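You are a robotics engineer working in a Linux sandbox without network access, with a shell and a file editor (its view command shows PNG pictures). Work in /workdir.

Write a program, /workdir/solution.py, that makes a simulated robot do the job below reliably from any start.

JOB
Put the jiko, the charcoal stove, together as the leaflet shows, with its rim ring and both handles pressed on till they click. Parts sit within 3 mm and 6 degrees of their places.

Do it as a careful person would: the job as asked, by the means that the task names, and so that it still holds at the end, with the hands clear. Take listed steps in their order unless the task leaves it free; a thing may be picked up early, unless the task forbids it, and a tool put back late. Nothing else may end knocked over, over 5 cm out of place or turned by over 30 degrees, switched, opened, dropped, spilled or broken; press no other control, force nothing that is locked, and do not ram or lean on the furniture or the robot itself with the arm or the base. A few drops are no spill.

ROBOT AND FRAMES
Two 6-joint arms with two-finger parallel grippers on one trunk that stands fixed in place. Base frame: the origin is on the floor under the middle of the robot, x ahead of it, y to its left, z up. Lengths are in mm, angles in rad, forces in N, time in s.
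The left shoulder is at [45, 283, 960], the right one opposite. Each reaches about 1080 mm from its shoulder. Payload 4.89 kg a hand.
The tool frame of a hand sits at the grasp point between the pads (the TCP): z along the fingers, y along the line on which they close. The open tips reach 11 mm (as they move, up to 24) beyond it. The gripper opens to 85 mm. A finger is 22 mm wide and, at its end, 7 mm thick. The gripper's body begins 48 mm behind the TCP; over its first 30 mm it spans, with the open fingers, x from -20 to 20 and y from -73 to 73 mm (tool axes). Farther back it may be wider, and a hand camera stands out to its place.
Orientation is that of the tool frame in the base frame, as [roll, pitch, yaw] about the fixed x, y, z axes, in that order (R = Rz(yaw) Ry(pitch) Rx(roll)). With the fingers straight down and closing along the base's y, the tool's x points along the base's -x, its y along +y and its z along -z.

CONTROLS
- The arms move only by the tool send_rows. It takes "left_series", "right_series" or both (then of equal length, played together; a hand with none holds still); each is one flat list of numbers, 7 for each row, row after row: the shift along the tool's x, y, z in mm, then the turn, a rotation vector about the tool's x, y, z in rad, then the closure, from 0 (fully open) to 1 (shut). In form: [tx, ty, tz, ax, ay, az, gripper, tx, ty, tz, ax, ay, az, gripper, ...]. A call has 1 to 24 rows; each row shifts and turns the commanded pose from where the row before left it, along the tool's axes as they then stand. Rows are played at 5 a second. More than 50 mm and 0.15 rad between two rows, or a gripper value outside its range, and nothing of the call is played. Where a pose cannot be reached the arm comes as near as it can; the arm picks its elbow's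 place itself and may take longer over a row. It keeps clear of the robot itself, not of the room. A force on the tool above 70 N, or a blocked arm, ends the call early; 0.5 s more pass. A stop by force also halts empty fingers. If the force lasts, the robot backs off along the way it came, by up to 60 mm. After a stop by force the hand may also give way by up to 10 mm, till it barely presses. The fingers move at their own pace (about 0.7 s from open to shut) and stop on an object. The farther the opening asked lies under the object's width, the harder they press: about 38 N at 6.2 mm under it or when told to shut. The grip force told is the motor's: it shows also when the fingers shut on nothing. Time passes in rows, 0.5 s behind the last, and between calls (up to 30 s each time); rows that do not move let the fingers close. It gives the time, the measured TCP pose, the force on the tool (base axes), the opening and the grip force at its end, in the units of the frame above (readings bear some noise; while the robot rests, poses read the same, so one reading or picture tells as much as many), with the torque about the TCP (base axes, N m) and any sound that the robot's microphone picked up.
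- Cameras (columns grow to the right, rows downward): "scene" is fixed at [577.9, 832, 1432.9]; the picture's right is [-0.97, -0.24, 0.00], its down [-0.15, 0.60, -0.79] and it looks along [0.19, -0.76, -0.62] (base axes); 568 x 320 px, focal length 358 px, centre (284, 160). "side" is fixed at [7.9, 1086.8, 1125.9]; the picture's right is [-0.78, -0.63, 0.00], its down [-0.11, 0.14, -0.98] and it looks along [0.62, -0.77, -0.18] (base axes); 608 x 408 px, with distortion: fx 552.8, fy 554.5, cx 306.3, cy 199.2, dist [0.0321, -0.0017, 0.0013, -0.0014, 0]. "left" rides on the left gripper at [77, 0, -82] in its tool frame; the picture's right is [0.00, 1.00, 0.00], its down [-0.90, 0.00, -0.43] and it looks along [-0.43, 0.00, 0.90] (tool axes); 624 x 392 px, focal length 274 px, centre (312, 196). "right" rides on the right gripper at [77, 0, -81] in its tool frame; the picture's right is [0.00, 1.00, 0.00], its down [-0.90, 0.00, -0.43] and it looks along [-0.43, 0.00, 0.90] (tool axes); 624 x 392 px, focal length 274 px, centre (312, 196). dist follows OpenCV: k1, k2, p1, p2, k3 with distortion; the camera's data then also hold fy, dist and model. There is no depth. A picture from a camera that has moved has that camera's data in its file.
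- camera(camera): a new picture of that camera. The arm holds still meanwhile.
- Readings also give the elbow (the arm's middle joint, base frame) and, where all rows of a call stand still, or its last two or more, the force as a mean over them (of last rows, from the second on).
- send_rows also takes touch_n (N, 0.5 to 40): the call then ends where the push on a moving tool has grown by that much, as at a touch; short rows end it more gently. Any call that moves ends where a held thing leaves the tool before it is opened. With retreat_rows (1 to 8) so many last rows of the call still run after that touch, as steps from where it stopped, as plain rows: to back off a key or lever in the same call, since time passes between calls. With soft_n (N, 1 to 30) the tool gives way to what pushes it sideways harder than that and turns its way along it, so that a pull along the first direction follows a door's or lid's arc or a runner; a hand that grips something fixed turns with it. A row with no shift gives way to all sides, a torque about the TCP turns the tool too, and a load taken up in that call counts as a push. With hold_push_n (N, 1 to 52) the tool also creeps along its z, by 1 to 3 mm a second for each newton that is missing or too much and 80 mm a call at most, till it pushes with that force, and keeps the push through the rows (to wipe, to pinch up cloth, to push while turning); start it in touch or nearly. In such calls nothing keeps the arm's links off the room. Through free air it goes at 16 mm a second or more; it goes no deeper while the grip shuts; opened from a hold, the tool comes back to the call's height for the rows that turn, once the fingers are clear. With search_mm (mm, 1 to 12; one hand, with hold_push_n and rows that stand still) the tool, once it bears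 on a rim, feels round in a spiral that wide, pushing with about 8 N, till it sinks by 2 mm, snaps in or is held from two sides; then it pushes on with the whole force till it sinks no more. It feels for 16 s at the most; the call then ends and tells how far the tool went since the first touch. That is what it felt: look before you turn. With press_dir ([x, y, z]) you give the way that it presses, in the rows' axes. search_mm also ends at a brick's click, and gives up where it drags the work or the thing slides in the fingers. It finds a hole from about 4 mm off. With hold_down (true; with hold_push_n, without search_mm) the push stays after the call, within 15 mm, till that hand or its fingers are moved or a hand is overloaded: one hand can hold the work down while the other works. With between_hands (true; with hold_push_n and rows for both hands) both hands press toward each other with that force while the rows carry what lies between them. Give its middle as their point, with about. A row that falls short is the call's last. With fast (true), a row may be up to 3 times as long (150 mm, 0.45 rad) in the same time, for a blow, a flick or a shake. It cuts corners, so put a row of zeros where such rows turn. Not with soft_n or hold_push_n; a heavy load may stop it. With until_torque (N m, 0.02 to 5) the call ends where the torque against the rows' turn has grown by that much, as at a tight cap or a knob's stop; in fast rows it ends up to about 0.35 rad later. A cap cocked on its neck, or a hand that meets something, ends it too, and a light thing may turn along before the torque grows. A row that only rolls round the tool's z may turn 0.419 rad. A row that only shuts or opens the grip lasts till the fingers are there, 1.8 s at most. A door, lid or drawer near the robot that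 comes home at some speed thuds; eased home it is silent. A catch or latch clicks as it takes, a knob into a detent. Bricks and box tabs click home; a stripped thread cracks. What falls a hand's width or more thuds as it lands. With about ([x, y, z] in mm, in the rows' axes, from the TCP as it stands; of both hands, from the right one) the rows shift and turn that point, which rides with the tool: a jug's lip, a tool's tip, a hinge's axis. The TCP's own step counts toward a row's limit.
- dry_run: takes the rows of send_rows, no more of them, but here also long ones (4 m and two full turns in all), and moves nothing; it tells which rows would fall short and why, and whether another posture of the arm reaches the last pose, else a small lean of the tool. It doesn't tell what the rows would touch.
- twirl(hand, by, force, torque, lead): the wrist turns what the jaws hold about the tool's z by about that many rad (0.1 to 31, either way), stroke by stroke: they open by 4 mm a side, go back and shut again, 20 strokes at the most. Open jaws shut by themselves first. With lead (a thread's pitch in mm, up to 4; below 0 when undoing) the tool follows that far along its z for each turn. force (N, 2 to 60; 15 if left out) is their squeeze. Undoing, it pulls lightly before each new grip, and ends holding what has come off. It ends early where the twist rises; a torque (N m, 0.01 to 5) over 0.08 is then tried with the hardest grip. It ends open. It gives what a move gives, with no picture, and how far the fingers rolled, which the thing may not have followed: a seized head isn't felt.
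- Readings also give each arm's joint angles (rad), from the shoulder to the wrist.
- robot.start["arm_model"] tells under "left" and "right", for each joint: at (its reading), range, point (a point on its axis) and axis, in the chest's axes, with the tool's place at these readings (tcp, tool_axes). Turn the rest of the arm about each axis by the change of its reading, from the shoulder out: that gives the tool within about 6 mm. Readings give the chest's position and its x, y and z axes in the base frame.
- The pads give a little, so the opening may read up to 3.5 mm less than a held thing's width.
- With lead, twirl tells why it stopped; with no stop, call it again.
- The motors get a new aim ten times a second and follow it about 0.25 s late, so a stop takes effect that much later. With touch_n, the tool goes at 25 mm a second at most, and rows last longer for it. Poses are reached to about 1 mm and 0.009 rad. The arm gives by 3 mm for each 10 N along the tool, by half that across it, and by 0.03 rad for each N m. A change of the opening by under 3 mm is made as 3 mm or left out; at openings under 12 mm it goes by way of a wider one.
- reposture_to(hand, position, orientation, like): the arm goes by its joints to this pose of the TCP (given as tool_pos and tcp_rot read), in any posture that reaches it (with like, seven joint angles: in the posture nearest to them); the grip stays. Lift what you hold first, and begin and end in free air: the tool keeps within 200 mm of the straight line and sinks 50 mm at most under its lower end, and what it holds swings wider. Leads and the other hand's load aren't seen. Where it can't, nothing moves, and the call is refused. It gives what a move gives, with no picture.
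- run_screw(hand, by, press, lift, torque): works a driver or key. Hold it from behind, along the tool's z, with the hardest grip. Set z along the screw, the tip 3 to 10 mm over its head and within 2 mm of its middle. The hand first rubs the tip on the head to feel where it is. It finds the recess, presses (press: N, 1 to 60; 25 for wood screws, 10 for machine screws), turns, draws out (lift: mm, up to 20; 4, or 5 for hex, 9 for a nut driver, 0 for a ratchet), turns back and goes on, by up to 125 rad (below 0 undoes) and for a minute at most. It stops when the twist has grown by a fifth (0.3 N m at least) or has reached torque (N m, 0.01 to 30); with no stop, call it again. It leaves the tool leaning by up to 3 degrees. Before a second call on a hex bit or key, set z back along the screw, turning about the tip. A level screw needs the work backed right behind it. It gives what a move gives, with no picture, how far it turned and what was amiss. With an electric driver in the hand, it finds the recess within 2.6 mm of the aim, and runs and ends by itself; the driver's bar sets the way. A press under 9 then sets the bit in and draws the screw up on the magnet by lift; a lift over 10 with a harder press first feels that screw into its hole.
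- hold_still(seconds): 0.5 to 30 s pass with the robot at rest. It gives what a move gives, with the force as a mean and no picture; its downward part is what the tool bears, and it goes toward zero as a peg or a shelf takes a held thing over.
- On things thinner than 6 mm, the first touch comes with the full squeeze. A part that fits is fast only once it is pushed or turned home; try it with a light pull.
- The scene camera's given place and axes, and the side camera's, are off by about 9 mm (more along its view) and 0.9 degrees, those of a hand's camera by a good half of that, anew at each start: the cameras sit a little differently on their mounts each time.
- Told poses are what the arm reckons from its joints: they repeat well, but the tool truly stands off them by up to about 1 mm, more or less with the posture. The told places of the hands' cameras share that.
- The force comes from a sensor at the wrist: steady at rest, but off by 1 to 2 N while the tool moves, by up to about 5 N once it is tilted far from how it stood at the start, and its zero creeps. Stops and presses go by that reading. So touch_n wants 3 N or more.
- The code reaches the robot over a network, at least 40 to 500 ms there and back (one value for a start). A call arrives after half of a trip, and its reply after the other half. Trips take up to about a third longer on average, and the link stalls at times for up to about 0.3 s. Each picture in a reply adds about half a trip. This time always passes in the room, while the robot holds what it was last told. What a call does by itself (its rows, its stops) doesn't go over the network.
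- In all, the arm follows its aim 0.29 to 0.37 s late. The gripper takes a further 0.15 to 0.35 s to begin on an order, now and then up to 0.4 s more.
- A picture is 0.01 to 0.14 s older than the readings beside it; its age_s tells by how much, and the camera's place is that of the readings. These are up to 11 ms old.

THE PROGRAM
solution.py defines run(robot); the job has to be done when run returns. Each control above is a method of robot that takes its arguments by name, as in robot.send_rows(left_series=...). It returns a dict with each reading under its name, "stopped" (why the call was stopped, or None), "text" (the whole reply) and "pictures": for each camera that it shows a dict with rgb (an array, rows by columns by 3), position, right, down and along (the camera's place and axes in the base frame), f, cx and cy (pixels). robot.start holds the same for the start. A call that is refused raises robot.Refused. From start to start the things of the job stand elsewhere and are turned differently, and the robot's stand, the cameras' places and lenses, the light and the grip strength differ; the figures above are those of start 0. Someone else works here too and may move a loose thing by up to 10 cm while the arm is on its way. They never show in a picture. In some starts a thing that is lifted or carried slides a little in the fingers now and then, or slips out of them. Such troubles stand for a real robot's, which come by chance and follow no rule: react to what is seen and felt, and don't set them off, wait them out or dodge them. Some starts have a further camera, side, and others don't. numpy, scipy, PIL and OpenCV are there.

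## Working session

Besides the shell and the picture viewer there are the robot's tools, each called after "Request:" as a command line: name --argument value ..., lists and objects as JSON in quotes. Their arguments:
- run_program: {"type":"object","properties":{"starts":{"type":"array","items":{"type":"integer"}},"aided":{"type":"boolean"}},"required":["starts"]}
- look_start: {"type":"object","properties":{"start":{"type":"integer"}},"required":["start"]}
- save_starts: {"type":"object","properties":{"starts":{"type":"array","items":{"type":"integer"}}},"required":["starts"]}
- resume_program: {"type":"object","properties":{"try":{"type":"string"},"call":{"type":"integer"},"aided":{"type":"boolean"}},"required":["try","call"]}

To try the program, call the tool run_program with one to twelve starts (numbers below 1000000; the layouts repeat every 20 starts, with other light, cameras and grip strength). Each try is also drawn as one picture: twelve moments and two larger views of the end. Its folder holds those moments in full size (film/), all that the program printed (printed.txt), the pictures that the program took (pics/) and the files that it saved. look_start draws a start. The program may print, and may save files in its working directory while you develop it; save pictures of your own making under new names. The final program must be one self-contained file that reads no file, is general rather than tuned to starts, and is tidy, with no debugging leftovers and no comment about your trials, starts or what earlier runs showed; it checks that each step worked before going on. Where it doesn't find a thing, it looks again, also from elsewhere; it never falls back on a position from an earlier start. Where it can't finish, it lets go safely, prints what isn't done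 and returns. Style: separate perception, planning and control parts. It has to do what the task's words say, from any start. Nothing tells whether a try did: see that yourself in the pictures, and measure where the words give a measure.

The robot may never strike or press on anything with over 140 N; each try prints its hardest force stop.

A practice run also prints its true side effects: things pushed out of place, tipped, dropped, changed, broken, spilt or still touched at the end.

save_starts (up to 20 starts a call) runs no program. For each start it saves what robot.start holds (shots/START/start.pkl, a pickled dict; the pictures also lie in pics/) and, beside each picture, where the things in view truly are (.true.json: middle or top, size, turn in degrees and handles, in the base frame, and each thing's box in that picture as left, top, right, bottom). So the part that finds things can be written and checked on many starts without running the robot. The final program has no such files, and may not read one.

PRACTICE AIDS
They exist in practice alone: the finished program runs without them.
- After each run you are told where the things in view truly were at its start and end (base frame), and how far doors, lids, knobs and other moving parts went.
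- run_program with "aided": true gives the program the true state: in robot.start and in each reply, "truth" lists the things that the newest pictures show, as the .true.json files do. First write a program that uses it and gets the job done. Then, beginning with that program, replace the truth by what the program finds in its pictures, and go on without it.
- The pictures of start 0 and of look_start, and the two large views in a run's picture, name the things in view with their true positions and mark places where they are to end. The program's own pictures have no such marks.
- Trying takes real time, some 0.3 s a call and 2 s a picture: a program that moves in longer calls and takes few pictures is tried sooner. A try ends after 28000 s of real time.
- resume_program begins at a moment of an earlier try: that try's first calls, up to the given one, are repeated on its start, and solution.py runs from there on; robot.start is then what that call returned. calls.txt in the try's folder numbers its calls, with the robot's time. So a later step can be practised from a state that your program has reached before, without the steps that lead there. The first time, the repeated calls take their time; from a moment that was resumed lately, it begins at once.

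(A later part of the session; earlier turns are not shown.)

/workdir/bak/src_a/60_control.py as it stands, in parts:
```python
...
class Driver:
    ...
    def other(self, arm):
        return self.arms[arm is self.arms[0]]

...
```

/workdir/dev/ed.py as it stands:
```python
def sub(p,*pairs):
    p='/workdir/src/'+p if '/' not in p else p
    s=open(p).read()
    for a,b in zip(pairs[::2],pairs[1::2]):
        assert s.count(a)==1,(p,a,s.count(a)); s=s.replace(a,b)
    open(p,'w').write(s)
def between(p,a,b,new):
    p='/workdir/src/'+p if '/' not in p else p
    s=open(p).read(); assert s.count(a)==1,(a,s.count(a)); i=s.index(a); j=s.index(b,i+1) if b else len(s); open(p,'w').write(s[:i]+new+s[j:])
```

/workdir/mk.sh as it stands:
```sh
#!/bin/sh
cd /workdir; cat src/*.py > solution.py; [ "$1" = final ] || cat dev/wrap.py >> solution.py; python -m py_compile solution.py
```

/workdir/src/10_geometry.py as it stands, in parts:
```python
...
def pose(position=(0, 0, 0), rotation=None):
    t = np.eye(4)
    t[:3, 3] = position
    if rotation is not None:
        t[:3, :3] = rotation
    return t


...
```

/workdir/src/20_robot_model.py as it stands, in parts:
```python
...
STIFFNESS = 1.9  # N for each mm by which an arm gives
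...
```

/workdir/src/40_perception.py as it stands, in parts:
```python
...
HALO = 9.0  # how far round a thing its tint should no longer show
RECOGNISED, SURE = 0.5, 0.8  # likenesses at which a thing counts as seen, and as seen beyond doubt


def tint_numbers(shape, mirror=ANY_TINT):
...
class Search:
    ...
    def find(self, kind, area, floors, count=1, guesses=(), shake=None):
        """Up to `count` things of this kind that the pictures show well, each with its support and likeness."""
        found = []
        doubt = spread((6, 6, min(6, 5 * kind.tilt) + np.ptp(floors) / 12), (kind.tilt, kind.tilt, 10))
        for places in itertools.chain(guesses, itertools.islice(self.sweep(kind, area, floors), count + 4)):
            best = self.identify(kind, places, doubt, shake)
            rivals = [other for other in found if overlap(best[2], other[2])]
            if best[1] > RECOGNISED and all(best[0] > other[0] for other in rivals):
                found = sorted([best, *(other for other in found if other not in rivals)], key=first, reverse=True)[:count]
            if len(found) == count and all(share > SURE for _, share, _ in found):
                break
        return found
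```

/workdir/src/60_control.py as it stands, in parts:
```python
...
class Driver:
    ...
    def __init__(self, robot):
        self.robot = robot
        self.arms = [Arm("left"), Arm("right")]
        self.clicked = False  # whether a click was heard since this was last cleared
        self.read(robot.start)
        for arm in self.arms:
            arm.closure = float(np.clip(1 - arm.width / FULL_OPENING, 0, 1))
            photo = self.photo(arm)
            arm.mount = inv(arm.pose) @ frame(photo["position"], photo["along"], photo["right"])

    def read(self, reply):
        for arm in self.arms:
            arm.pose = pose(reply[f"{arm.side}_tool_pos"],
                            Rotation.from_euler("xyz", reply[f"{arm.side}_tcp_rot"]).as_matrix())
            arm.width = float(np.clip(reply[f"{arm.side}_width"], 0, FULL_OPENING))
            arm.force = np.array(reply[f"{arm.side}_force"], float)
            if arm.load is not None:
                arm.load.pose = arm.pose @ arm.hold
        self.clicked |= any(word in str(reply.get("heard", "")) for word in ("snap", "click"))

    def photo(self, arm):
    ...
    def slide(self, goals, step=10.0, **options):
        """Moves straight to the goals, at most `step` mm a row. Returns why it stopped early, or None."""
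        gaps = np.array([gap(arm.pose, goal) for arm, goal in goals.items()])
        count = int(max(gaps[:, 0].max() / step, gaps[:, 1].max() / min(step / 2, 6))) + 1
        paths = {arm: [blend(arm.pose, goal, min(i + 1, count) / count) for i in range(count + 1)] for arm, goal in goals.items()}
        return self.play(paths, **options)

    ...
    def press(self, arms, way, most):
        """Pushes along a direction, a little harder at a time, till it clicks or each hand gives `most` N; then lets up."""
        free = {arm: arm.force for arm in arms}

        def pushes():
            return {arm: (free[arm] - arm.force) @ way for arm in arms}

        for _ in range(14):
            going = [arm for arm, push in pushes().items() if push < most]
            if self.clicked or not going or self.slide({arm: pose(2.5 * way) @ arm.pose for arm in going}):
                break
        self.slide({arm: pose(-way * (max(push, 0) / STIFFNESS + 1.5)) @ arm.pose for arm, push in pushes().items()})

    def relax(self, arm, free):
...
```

View /workdir/m.png

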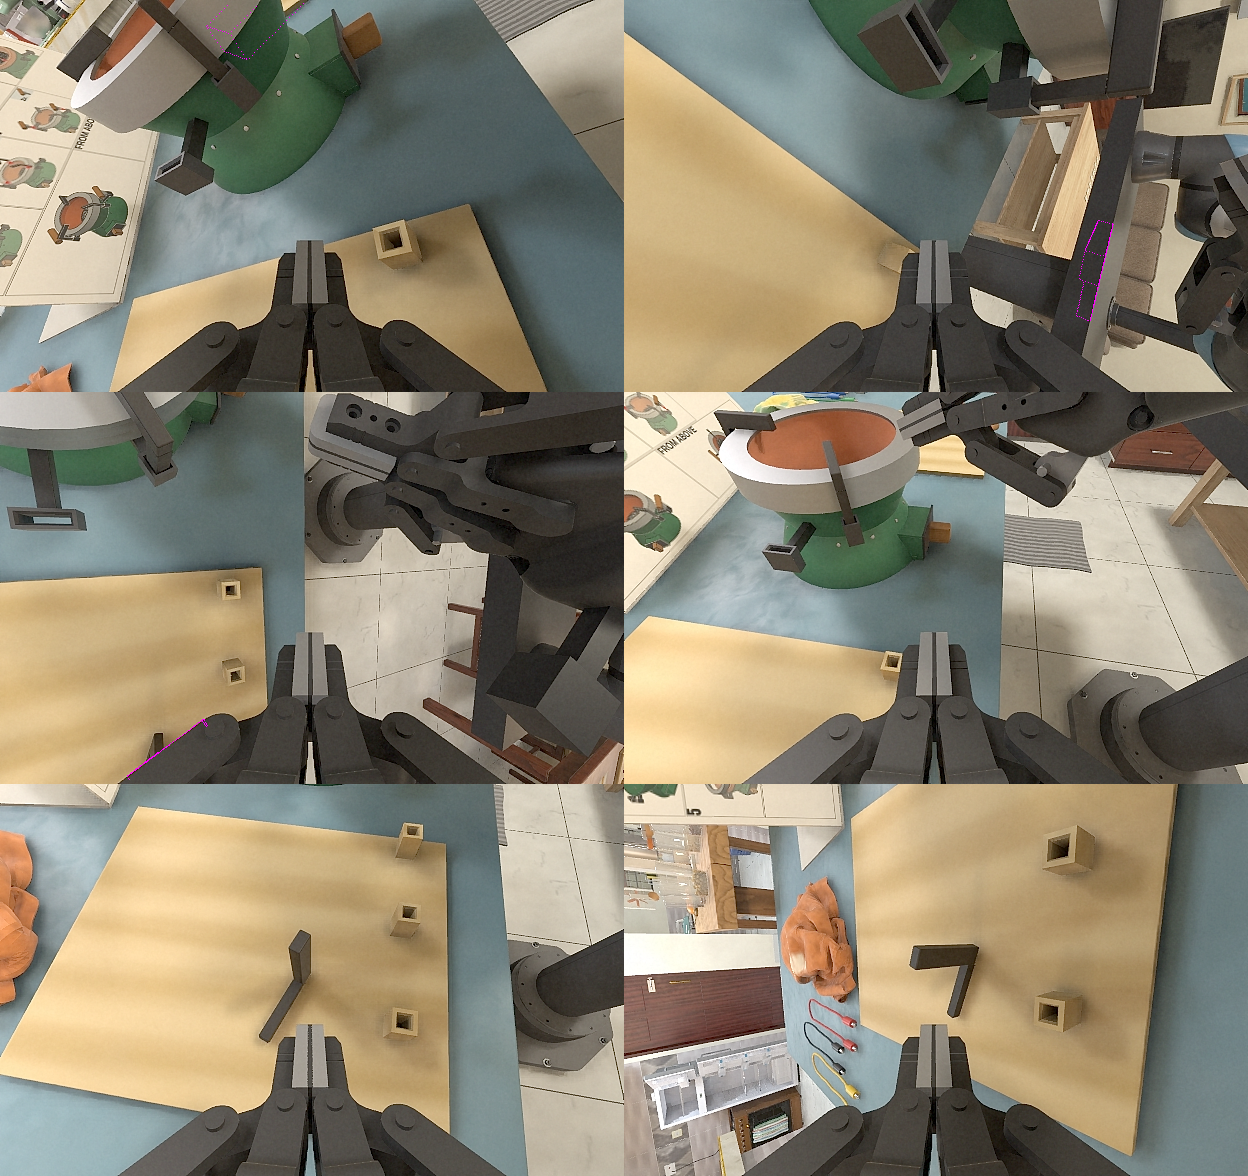

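```bash
cd /workdir; grep -h "found" runs/01[67]*/log.txt | sed 's/.*found //' | awk '{for(i=1;i<=NF;i++) if($i ~ /\//){split($i,a,"/"); k=$1" "$2; if(i==2)k=$1; if(!(k in m)||a[1]+0<m[k])m[k]=a[1]+0; break}} END{for(k in m)print k,m[k]}'
cat > /tmp/e.py <<'EOF'
exec(open('dev/ed.py').read())
sub('60_control.py','''        self.slide({arm: pose(-way * (max(push, 0) / STIFFNESS + 1.5)) @ arm.pose for arm, push in pushes().items()})
''','''        for _ in range(4):  # in steps, since a pull on a gripped part would undo its click
            goals = {arm: pose(-way * (push - 2) / (2 * STIFFNESS)) @ arm.pose for arm, push in pushes().items() if push > 6}
            if goals:
                self.slide(goals)
''','''        self.clicked |= any(word in str(reply.get("heard", "")) for word in ("snap", "click"))
''','''        heard = str(reply.get("heard", ""))
        self.clicked = "pop" not in heard and (self.clicked or "snap" in heard or "click" in heard)
''','''whether a click was heard since this was last cleared''','''whether a click was heard since this was last cleared, and no pop after it''')
sub('40_perception.py','''            if best[1] > RECOGNISED and all(best[0] > other[0] for other in rivals):
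''','''            if best[1] > RECOGNISED and all(best[0] > support for support in (CONVINCING, *map(first, rivals))):
''','''RECOGNISED, SURE = 0.5, 0.8  # likenesses at which a thing counts as seen, and as seen beyond doubt
''','''RECOGNISED, SURE = 0.5, 0.8  # likenesses at which a thing counts as seen, and as seen beyond doubt
CONVINCING = 36.0  # the support that it takes to believe in a thing at a new place
''')
EOF
python /tmp/e.py; ./mk.sh; cat runs/017_start241/calls.txt | sed -n 344,348p; ls runs/017_start241/state* runs/017_start251/state*
```

```text
pot rest 57
clay liner 771
rim ring 593
body 1405
ash pan 172
liner board 469
handle 74
rim board 698
grate 248
344 861.1 s send_rows
345 864.3 s send_rows
346 864.7 s camera
347 869.6 s send_rows
348 874.7 s send_rows
runs/017_start241/state_105.pkl
runs/017_start241/state_117.pkl
runs/017_start241/state_140.pkl
runs/017_start241/state_156.pkl
runs/017_start241/state_172.pkl
runs/017_start241/state_215.pkl
runs/017_start241/state_229.pkl
runs/017_start241/state_254.pkl
runs/017_start241/state_26.pkl
runs/017_start241/state_267.pkl
runs/017_start241/state_291.pkl
runs/017_start241/state_308.pkl
runs/017_start241/state_332.pkl
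runs/017_start241/state_346.pkl
runs/017_start241/state_375.pkl
runs/017_start241/state_387.pkl
runs/017_start241/state_403.pkl
runs/017_start241/state_41.pkl
runs/017_start241/state_70.pkl
runs/017_start241/state_83.pkl
runs/017_start251/state_105.pkl
runs/017_start251/state_126.pkl
runs/017_start251/state_141.pkl
runs/017_start251/state_164.pkl
runs/017_start251/state_179.pkl
runs/017_start251/state_224.pkl
runs/017_start251/state_240.pkl
runs/017_start251/state_26.pkl
runs/017_start251/state_263.pkl
runs/017_start251/state_277.pkl
runs/017_start251/state_301.pkl
runs/017_start251/state_314.pkl
runs/017_start251/state_316.pkl
runs/017_start251/state_334.pkl
runs/017_start251/state_348.pkl
runs/017_start251/state_364.pkl
runs/017_start251/state_389.pkl
runs/017_start251/state_405.pkl
runs/017_start251/state_420.pkl
runs/017_start251/state_447.pkl
runs/017_start251/state_462.pkl
runs/017_start251/state_47.pkl
runs/017_start251/state_477.pkl
runs/017_start251/state_61.pkl
runs/017_start251/state_91.pkl
```

```bash
cd /workdir && ls && cat mk.sh && wc -l src/*.py && cat src/00_header.py src/10_geometry.py src/20_robot_model.py
```

```text
__pycache__
bak
dev
leaf0_big.png
leaf1_big.png
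m.png
m1.png
m2.png
mk.sh
ov.py
ov0.png
ov1.png
pics
runs
shots
solution.py
src
start0
t1.png
t2.png
t3.png
t4.png
t5.png
t6.png
#!/bin/sh
cd /workdir; cat src/*.py > solution.py; [ "$1" = final ] || cat dev/wrap.py >> solution.py; python -m py_compile solution.py
    27 src/00_header.py
   335 src/10_geometry.py
   145 src/20_robot_model.py
   222 src/30_parts.py
   442 src/40_perception.py
   173 src/45_world.py
   440 src/50_planning.py
   115 src/60_control.py
   406 src/70_job.py
  2305 total
"""Puts the jiko together: ash pan, clay liner, grate, rim ring, three pot rests, two handles.

The parts are found and measured with the two hand cameras by fitting their shapes to the
pictures. Each part is gripped, measured again in the hand together with the stove's body,
eased into its place by touch and then checked by eye.

Sections: geometry, the robot, the parts, perception, planning, control, the job.
Lengths are in mm, forces in N; angles are in degrees unless they are joint angles.
"""
import copy
import functools
import itertools
import operator

import cv2
import numpy as np
from scipy.linalg import block_diag
from scipy.spatial.distance import cdist
from scipy.spatial.transform import Rotation

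first = operator.itemgetter(0)


class Setback(Exception):
    """An attempt did not work out; the step may be tried again."""


# =====================================================================================
# Geometry: poses (4 x 4 matrices, mm) and solids
# =====================================================================================

X, Y, Z = np.eye(3)


def unit(v):
    v = np.asarray(v, float)
    return v / np.maximum(np.linalg.norm(v, axis=-1, keepdims=True), 1e-12)


def pose(position=(0, 0, 0), rotation=None):
    t = np.eye(4)
    t[:3, 3] = position
    if rotation is not None:
        t[:3, :3] = rotation
    return t


def shift(x=0.0, y=0.0, z=0.0):
    return pose((x, y, z))


def turn(axis, degrees):
    return pose(rotation=cv2.Rodrigues(unit(axis) * np.radians(degrees))[0])


def twist(v):
    """The pose of a shift (mm) and a rotation vector (rad), given as six numbers."""
    return pose(v[:3], cv2.Rodrigues(np.asarray(v[3:], float))[0])


def untwist(t):
    return np.r_[t[:3, 3], Rotation.from_matrix(t[:3, :3]).as_rotvec()]


def frame(position, z, x):
    """The pose with this z axis whose x axis is as near to x as it can be."""
    z = unit(z)
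    x = unit(np.asarray(x, float) - z * np.dot(x, z))
    return pose(position, np.column_stack([x, np.cross(z, x), z]))


def inv(t):
    return pose(-t[:3, :3].T @ t[:3, 3], t[:3, :3].T)


def about(point, change):
    return pose(point) @ change @ pose(-np.asarray(point, float))


def apply(t, points):
    return np.asarray(points, float) @ t[:3, :3].T + t[:3, 3]


def apply_each(poses, points):
    """The points as each of several poses puts them: an array poses by points by 3."""
    return points @ poses[:, :3, :3].transpose(0, 2, 1) + poses[:, None, :3, 3]


def heading(degrees):
    return np.array([np.cos(np.radians(degrees)), np.sin(np.radians(degrees)), 0.0])


def bearing(v):
    return np.degrees(np.arctan2(v[1], v[0]))


def wrap(degrees):
    return (degrees + 180.0) % 360.0 - 180.0


def angle_between(a, b):
    return np.degrees(np.arccos(np.clip(np.dot(unit(a), unit(b)), -1, 1)))


def gap(a, b):
    """How far two poses are apart: (mm, degrees)."""
    d = untwist(inv(a) @ b)
    return np.linalg.norm(d[:3]), np.degrees(np.linalg.norm(d[3:]))


def blend(a, b, s):
    return a @ twist(untwist(inv(a) @ b) * s)


def along_line(a, b, spacing):
    n = max(1, int(np.linalg.norm(b - a) / spacing + 0.4))
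    points = a + np.outer((np.arange(n) + 0.5) / n, b - a)
    return points, np.tile(unit(b - a), (n, 1))


def within(centres, radii, points):
    """For each ball that holds some of the points: its number and theirs."""
    inside = cdist(np.reshape(centres, (-1, 3)), points, "sqeuclidean") < np.square(radii)[:, None]
    return [(i, np.flatnonzero(inside[i])) for i in np.flatnonzero(inside.any(axis=1))]


class Solid:
    """A solid made from a plane outline (one or more closed loops), placed in its part."""

    def __init__(self, loops, place, tint):
        loops = [np.asarray(loop, float) for loop in loops]
        self.a = np.concatenate(loops)
        self.b = np.concatenate([np.roll(loop, -1, axis=0) for loop in loops])
        self.place = np.eye(4) if place is None else place
        self.back = inv(self.place)
        self.tint = tint

    def moved(self, by):
        other = copy.copy(self)
        other.place = by @ self.place
        other.back = inv(other.place)
        return other

    def encloses(self, q):
        a, b = self.a, self.b
        rise = np.where(b[:, 1] == a[:, 1], 1e-9, b[:, 1] - a[:, 1])
        spans = (a[:, 1] > q[:, 1:]) != (b[:, 1] > q[:, 1:])
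        left = q[:, :1] < a[:, 0] + (q[:, 1:] - a[:, 1]) * (b[:, 0] - a[:, 0]) / rise
        return (spans & left).sum(axis=1) % 2 == 1

    def outline_distance(self, q):
        side = self.b - self.a
        offset = q[:, None] - self.a
        s = np.clip((offset * side).sum(axis=2) / (side * side).sum(axis=1), 0, 1)
        d = np.sqrt(((offset - s[..., None] * side) ** 2).sum(axis=2).min(axis=1))
        return np.where(self.encloses(q), -d, d)

    def outline_points(self, spacing):
        """Points along the outline and its outward normals there."""
        points, tangents = map(np.concatenate, zip(*(along_line(a, b, spacing) for a, b in zip(self.a, self.b))))
        normals = tangents[:, ::-1] * [1, -1]
        normals[self.encloses(points + 0.02 * normals)] *= -1
        return points, normals


class Prism(Solid):
    """An outline in x, y drawn out along z."""

    def __init__(self, loops, z0, z1, place=None, tint=None):
        super().__init__(loops, place, tint)
        self.z0, self.z1 = z0, z1
        self.low, self.high = np.r_[self.a.min(axis=0), z0], np.r_[self.a.max(axis=0), z1]

    def edges(self, eye, spacing):
        return self.creases(spacing)

    @functools.lru_cache(maxsize=1000)
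    def creases(self, spacing):
        lines = []
        for a, b in zip(self.a, self.b):
            lines += [(np.r_[a, z], np.r_[b, z]) for z in (self.z0, self.z1)]
            lines.append((np.r_[a, self.z0], np.r_[a, self.z1]))
        return [tuple(map(np.concatenate, zip(*(along_line(a, b, spacing) for a, b in lines))))]

    def skin(self, spacing):
        rim, normals = self.outline_points(spacing)
        xs, ys, zs = (along_line(self.low, self.high, spacing * np.linalg.norm(self.high - self.low) / size)[0][:, i]
                      for i, size in enumerate(self.high - self.low))
        cap = np.array(list(itertools.product(xs, ys)))
        cap = cap[self.encloses(cap)]
        sides = [(np.insert(rim, 2, z, axis=1), np.insert(normals, 2, 0, axis=1)) for z in zs]
        return sides + [(np.insert(cap, 2, z, axis=1), np.tile(n, (len(cap), 1))) for z, n in ((self.z0, -Z), (self.z1, Z))]

    def first_hit(self, eye, rays):
        side, offset = self.b - self.a, self.a - eye[:2]
        det = rays[:, :1] * side[:, 1] - rays[:, 1:2] * side[:, 0]
        det = np.where(np.abs(det) < 1e-12, 1e-12, det)
        t = (offset[:, 0] * side[:, 1] - offset[:, 1] * side[:, 0]) / det
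        s = (offset[:, 0] * rays[:, 1:2] - offset[:, 1] * rays[:, :1]) / det
        z = eye[2] + t * rays[:, 2:]
        nearest = np.where((t > 0) & (s >= 0) & (s <= 1) & (z >= self.z0) & (z <= self.z1), t, np.inf).min(axis=1)
        for level in (self.z0, self.z1):
            t = (level - eye[2]) / np.where(np.abs(rays[:, 2]) < 1e-12, 1e-12, rays[:, 2])
            hit = (t > 0) & self.encloses(eye[:2] + t[:, None] * rays[:, :2])
            nearest = np.minimum(nearest, np.where(hit, t, np.inf))
        return nearest

    def distance(self, p):
        d = self.outline_distance(p[:, :2])
        h = np.maximum(self.z0 - p[:, 2], p[:, 2] - self.z1)
        return np.minimum(np.maximum(d, h), 0) + np.hypot(np.maximum(d, 0), np.maximum(h, 0))


class Lathe(Solid):
    """An outline in radius, z turned about z."""

    def __init__(self, profile, place=None, tint=None):
        super().__init__([profile], place, tint)
        radius = self.a[:, 0].max()
        self.low = np.array([-radius, -radius, self.a[:, 1].min()])
        self.high = np.array([radius, radius, self.a[:, 1].max()])

    def edges(self, eye, spacing):
        found = []
        for (r0, z0), (r1, z1) in zip(self.a, self.b):
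            if r0 <= 0:
                continue
            phi = np.linspace(0, 2 * np.pi, max(8, int(2 * np.pi * r0 / spacing)), endpoint=False)
            c, s = np.cos(phi), np.sin(phi)
            found.append((np.column_stack([r0 * c, r0 * s, np.full_like(c, z0)]), np.column_stack([-s, c, 0 * c])))
            if r1 > 0 and abs(z1 - z0) > 3:
                grazing = (r0 + (r1 - r0) * (eye[2] - z0) / (z1 - z0)) / max(np.hypot(eye[0], eye[1]), 1e-9)
                if abs(grazing) < 1:
                    for sign in (-1, 1):
                        out = heading(bearing(eye) + sign * np.degrees(np.arccos(grazing)))
                        found.append(along_line(out * r0 + Z * z0, out * r1 + Z * z1, spacing))
        return found

    def skin(self, spacing):
        found = []
        for (r, z), (outward, upward) in zip(*self.outline_points(spacing)):
            if r >= 0:
                phi = np.linspace(0, 2 * np.pi, max(1, round(2 * np.pi * r / spacing)), endpoint=False)
                out = np.column_stack([np.cos(phi), np.sin(phi), 0 * phi])
                found.append((r * out + z * Z, outward * out + upward * Z))
        return found

    def first_hit(self, eye, rays):
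        nearest = np.full(len(rays), np.inf)
        flat = rays[:, 0] ** 2 + rays[:, 1] ** 2
        mixed = rays[:, :2] @ eye[:2]
        start = eye[:2] @ eye[:2]
        for (r0, z0), (r1, z1) in zip(self.a, self.b):
            if abs(z1 - z0) < 1e-6:
                t = (z0 - eye[2]) / np.where(np.abs(rays[:, 2]) < 1e-12, 1e-12, rays[:, 2])
                r2 = flat * t * t + 2 * mixed * t + start
                hit = (t > 0) & (r2 >= min(r0, r1) ** 2) & (r2 <= max(r0, r1) ** 2)
                nearest = np.minimum(nearest, np.where(hit, t, np.inf))
            elif r0 + r1 > 0:
                slope = (r1 - r0) / (z1 - z0)
                r, dr = r0 + slope * (eye[2] - z0), slope * rays[:, 2]
                qa, qb, qc = flat - dr * dr, mixed - r * dr, start - r * r
                qa = np.where(np.abs(qa) < 1e-12, 1e-12, qa)
                square = qb * qb - qa * qc
                for sign in (-1, 1):
                    t = (-qb + sign * np.sqrt(np.maximum(square, 0))) / qa
                    z = eye[2] + t * rays[:, 2]
                    hit = (square > 1e-3 * np.abs(qa)) & (t > 0) & (z >= min(z0, z1)) & (z <= max(z0, z1))
                    nearest = np.minimum(nearest, np.where(hit, t, np.inf))
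        return nearest

    def distance(self, p):
        return self.outline_distance(np.column_stack([np.hypot(p[:, 0], p[:, 1]), p[:, 2]]))


def rectangle(x0, x1, y0, y1):
    return [(x0, y0), (x1, y0), (x1, y1), (x0, y1)]


def centred(width, length):
    return rectangle(-width / 2, width / 2, -length / 2, length / 2)


def box(x0, x1, y0, y1, z0, z1, place=None, tint=None):
    return Prism([rectangle(x0, x1, y0, y1)], z0, z1, place, tint)


def rod(radius, z0, z1, place=None, tint=None):
    return Lathe([(-radius, z0), (radius, z0), (radius, z1), (-radius, z1)], place, tint)


def sleeve(outer, inner, z0, z1, place=None, tint=None):
    return Prism([centred(*outer), centred(*inner)], z0, z1, place, tint)


def strip(a, b, thickness):
    """The outline of a bar from one plane point to another."""
    along = unit(np.subtract(b, a)) * thickness / 2
    across = along[::-1] * [1, -1]
    return [a - along + across, b + along + across, b + along - across, a - along - across]


class Shape:
    """A rigid thing: a union of solids."""

    def __init__(self, *solids):
        self.solids = solids
        corners = np.array([apply(s.place, list(itertools.product(*zip(s.low, s.high)))) for s in solids])
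        self.centres, self.radii = corners.mean(axis=1), np.linalg.norm(corners[:, 0] - corners[:, -1], axis=1) / 2
        self.low, self.high = corners.min(axis=(0, 1)), corners.max(axis=(0, 1))
        self.middle = (self.low + self.high) / 2
        self.radius = np.linalg.norm(self.high - self.low) / 2

    def edges(self, eye, spacing):
        """Points and directions of all creases and of the outline as seen from the eye."""
        points, tangents = [], []
        for solid in self.solids:
            for p, t in solid.edges(apply(solid.back, eye), spacing):
                points.append(apply(solid.place, p))
                tangents.append(t @ solid.place[:3, :3].T)
        return np.concatenate(points), np.concatenate(tangents)

    @functools.lru_cache(maxsize=200)
    def skin(self, spacing):
        """Points all over the surface, the normals there and the solids that they lie on."""
        points, normals, which = [], [], []
        for i, solid in enumerate(self.solids):
            for p, n in solid.skin(spacing):
                points.append(apply(solid.place, p))
                normals.append(n @ solid.place[:3, :3].T)
                which.append(np.full(len(p), i))
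        points, normals, which = map(np.concatenate, (points, normals, which))
        outside = self.distance(points + 0.3 * normals) > 0
        return points[outside], normals[outside], which[outside]

    def cast(self, eye, rays):
        """For unit rays from the eye: the distance to the first hit and the solid hit (-1: none)."""
        nearest, which = np.full(len(rays), np.inf), np.full(len(rays), -1)
        for i, solid in enumerate(self.solids):
            start, local = apply(solid.back, eye), rays @ solid.place[:3, :3]
            to_middle = (solid.low + solid.high) / 2 - start
            near = np.flatnonzero(to_middle @ to_middle - (local @ to_middle) ** 2
                                  <= ((solid.high - solid.low) ** 2).sum() / 4)
            if len(near):
                t = solid.first_hit(start, local[near])
                nearer = t < nearest[near]
                nearest[near[nearer]], which[near[nearer]] = t[nearer], i
        return nearest, which

    def distance(self, points, far=30.0):
        """Signed distance of points from the surface; `far` for all that are farther away."""
        d = np.full(len(points), far)
        for i, near in within(self.centres, self.radii + far, points):
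            solid = self.solids[i]
            p = apply(solid.back, points[near])
            close = ((p > solid.low - far) & (p < solid.high + far)).all(axis=1)
            if close.any():
                d[near[close]] = np.minimum(d[near[close]], solid.distance(p[close]))
        return d



# =====================================================================================
# The robot: shape of a hand, kinematics of an arm
# =====================================================================================

DOWN = np.diag([-1.0, 1.0, -1.0])  # the tool's axes with the fingers straight down
FULL_OPENING = 85.3
STIFFNESS = 1.9  # N for each mm by which an arm gives
ACROSS_HAND = pose(rotation=np.column_stack([Y, Z, X]))


def finger_joint(width):
    """Where a finger is hinged to its link, as (y, z) of the tool."""
    out = 37.0 - (FULL_OPENING - width) / 2
    return np.array([13.2 + out, np.sqrt(57.5 ** 2 - out ** 2) - 77.5])


def finger_reach(width):
    """How far the finger tips reach beyond the TCP."""
    return finger_joint(width)[1] + 44.5


@functools.lru_cache(maxsize=100)
def fingers_shape(width):
    """The fingers and the gripper's body at an opening in whole mm."""
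    root, joint = np.array([13.2, -77.5]), finger_joint(width)
    swing = turn(Z, bearing(joint - root) - bearing((37.0, 44.0)))[:2, :2]
    crank = np.array([30.6, -83.5])
    elbow = crank + swing @ [31.5, -3.8]
    pieces = [(joint + rectangle(-7.4, -0.4, 7, 44.5), 11),
              (joint + [(-5, 7), (-0.4, 34), (4, 28), (4, 5), (20, -1), (22, -11), (-5, -5)], 8),
              (strip(root, joint, 12), 19.5),
              (strip(joint + [18, -6.5], elbow, 11), 9),
              (strip(crank, elbow, 13), 11)]
    fingers = [Prism([np.array(outline) * [side, 1]], -half, half, ACROSS_HAND)
               for outline, half in pieces for side in (1, -1)]
    return Shape(*fingers, box(-30, 30, -43, 43, -110, -65))


@functools.lru_cache(maxsize=100)
def hand_shape(width):
    """The whole hand, with its camera."""
    return Shape(*fingers_shape(width).solids, rod(39, -190, -105),
                 box(-16, 16, -17, 17, -32, 0, shift(77, 0, -81.6) @ turn(Y, -25.5)), box(35, 75, -8, 8, -124, -98))


@functools.lru_cache(maxsize=100)
def hand_points(width):
    """Points on the hand's surface, densest at the finger tips."""
    solids = hand_shape(width).solids
    return np.concatenate([Shape(*solids[:2]).edges(Z, 5)[0], Shape(*solids[:4]).skin(7)[0],
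                           Shape(*solids[4:11], *solids[12:]).skin(9.5)[0], Shape(solids[11]).skin(15)[0]])


class Arm:
    """An arm's kinematics and its latest readings. The left arm is the right one mirrored."""

    SHOULDER = np.array([60.0, -420.0, 960.0])
    UPPER, FORE, ASIDE, WRIST, HAND = 425.0, 392.0, 134.0, 100.0, 242.0
    # Comfortable ranges of: trunk joint, shoulder, elbow, and the tool's pitch, sway and spin.
    LOWEST = np.array([-1.2, -1.0, 0.3, -1.6, -1.15, -2.95])
    HIGHEST = np.array([1.2, 1.8, 2.5, 1.0, 1.15, 2.95])

    def __init__(self, side):
        self.side = side
        self.outward = 1.0 if side == "left" else -1.0
        self.mirror = np.diag([1.0, -self.outward, 1.0, 1.0])
        self.pose = np.eye(4)
        self.width = FULL_OPENING
        self.force = np.zeros(3)
        self.closure = 0.0
        self.mount = np.eye(4)  # the camera in the tool's frame
        self.table_colour = None  # as this camera sees it
        self.load = None  # the thing in the hand
        self.grip = None  # how it is held

    @property
    def hold(self):
        """The load's pose in the tool's frame."""
        return inv(self.grip.tool)

    def angles(self, poses):
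        """The six angles named above for each tool pose; out of reach, the elbow's is below zero."""
        t = self.mirror @ np.reshape(poses, (-1, 4, 4)) @ self.mirror
        wrist = t[:, :3, 3] - self.HAND * t[:, :3, 2] - self.SHOULDER
        ahead = np.sqrt(np.maximum(wrist[:, 0] ** 2 + wrist[:, 1] ** 2 - self.ASIDE ** 2, 1))
        trunk = np.arctan2(wrist[:, 1], wrist[:, 0]) - np.arctan2(self.ASIDE, ahead)
        local = Rotation.from_rotvec(np.outer(-trunk, Z)).as_matrix() @ t[:, :3, :3] @ DOWN
        pitch = np.arctan2(local[:, 0, 2], local[:, 2, 2])
        sway = -np.arcsin(np.clip(local[:, 1, 2], -1, 1))
        spin = np.arctan2(local[:, 1, 0], local[:, 1, 1])
        u, v = ahead - self.WRIST * np.cos(pitch), wrist[:, 2] + self.WRIST * np.sin(pitch)
        c = (u * u + v * v - self.UPPER ** 2 - self.FORE ** 2) / (2 * self.UPPER * self.FORE)
        elbow = np.where(c < 1, np.arccos(np.clip(c, -1, 1)), 1 - c)
        shoulder = np.arctan2(u, v) - np.arctan2(self.FORE * np.sin(elbow), self.UPPER + self.FORE * np.cos(elbow))
        return np.column_stack([trunk, shoulder, elbow, pitch, sway, spin])

    def slack(self, poses):
        """How far (rad) each pose stays inside the comfortable ranges; below zero if outside."""
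        q = self.angles(poses)
        return np.minimum(q - self.LOWEST, self.HIGHEST - q).min(axis=1)

    def coordinates(self, poses):
        """Position, pitch, sway and spin: a straight line in these never winds up the wrist."""
        return np.column_stack([np.reshape(poses, (-1, 4, 4))[:, :3, 3], self.angles(poses)[:, 3:]])

    def tool_poses(self, coordinates):
        local = Rotation.from_euler("YXZ", coordinates[:, 3:]).as_matrix()
        position = coordinates[:, :3] * self.mirror.diagonal()[:3]
        x, y, _ = (position - self.SHOULDER).T
        trunk = np.arctan2(y, x) - np.arcsin(np.clip((self.ASIDE - self.HAND * local[:, 1, 2]) / np.hypot(x, y), -1, 1))
        t = np.tile(np.eye(4), (len(local), 1, 1))
        t[:, :3, :3] = Rotation.from_rotvec(np.outer(trunk, Z)).as_matrix() @ local @ DOWN
        t[:, :3, 3] = position
        return self.mirror @ t @ self.mirror

    def links(self, poses):
        """The links behind the hand as (one end, other end, radius), for each tool pose."""
        t = self.mirror @ np.reshape(poses, (-1, 4, 4)) @ self.mirror
        trunk, shoulder, _, pitch = self.angles(poses)[:, :4, None].transpose(1, 0, 2)
        ahead, aside = np.cos(trunk) * X + np.sin(trunk) * Y, np.cos(trunk) * Y - np.sin(trunk) * X
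        fingers, forward = t[:, :3, 2], np.cos(pitch) * ahead - np.sin(pitch) * Z
        elbow = self.SHOULDER + self.UPPER * (np.sin(shoulder) * ahead + np.cos(shoulder) * Z)
        third = t[:, :3, 3] - self.HAND * fingers
        second = third - self.WRIST * forward
        first = second - 127 * aside
        links = [(self.SHOULDER + 138 * aside, elbow + 138 * aside, 58), (elbow + 200 * aside, elbow - 50 * aside, 62),
                 (elbow + 7 * aside, first, 45), (first - 55 * aside, second, 43),
                 (second - 55 * forward, third, 43), (third - 55 * fingers, third + 55 * fingers, 42)]
        flip = self.mirror.diagonal()[:3]
        return [(a * flip, b * flip, radius) for a, b, radius in links]

    def balls(self, poses):
        """Balls that fill the links: their centres for each tool pose, and their radii."""
        links, counts = self.links(poses), (8, 5, 12, 6, 5, 4)
        centres = [np.linspace(*np.broadcast_arrays(a, b), count, axis=1) for (a, b, _), count in zip(links, counts)]
        return np.concatenate(centres, axis=1), np.repeat([radius for _, _, radius in links], counts)

    def shapes(self, tool=None, width=None):
        """Hand and links as (shape, pose), where they are or as they would be."""
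        tool = self.pose if tool is None else tool
        rods = [rod(radius, 0, np.linalg.norm(b[0] - a[0]), frame(a[0], b[0] - a[0], [0.3, 0.5, 0.8]))
                for a, b, radius in self.links(tool)]
        return [(hand_shape(round(self.width if width is None else width)), tool), (Shape(*rods), np.eye(4))]
```

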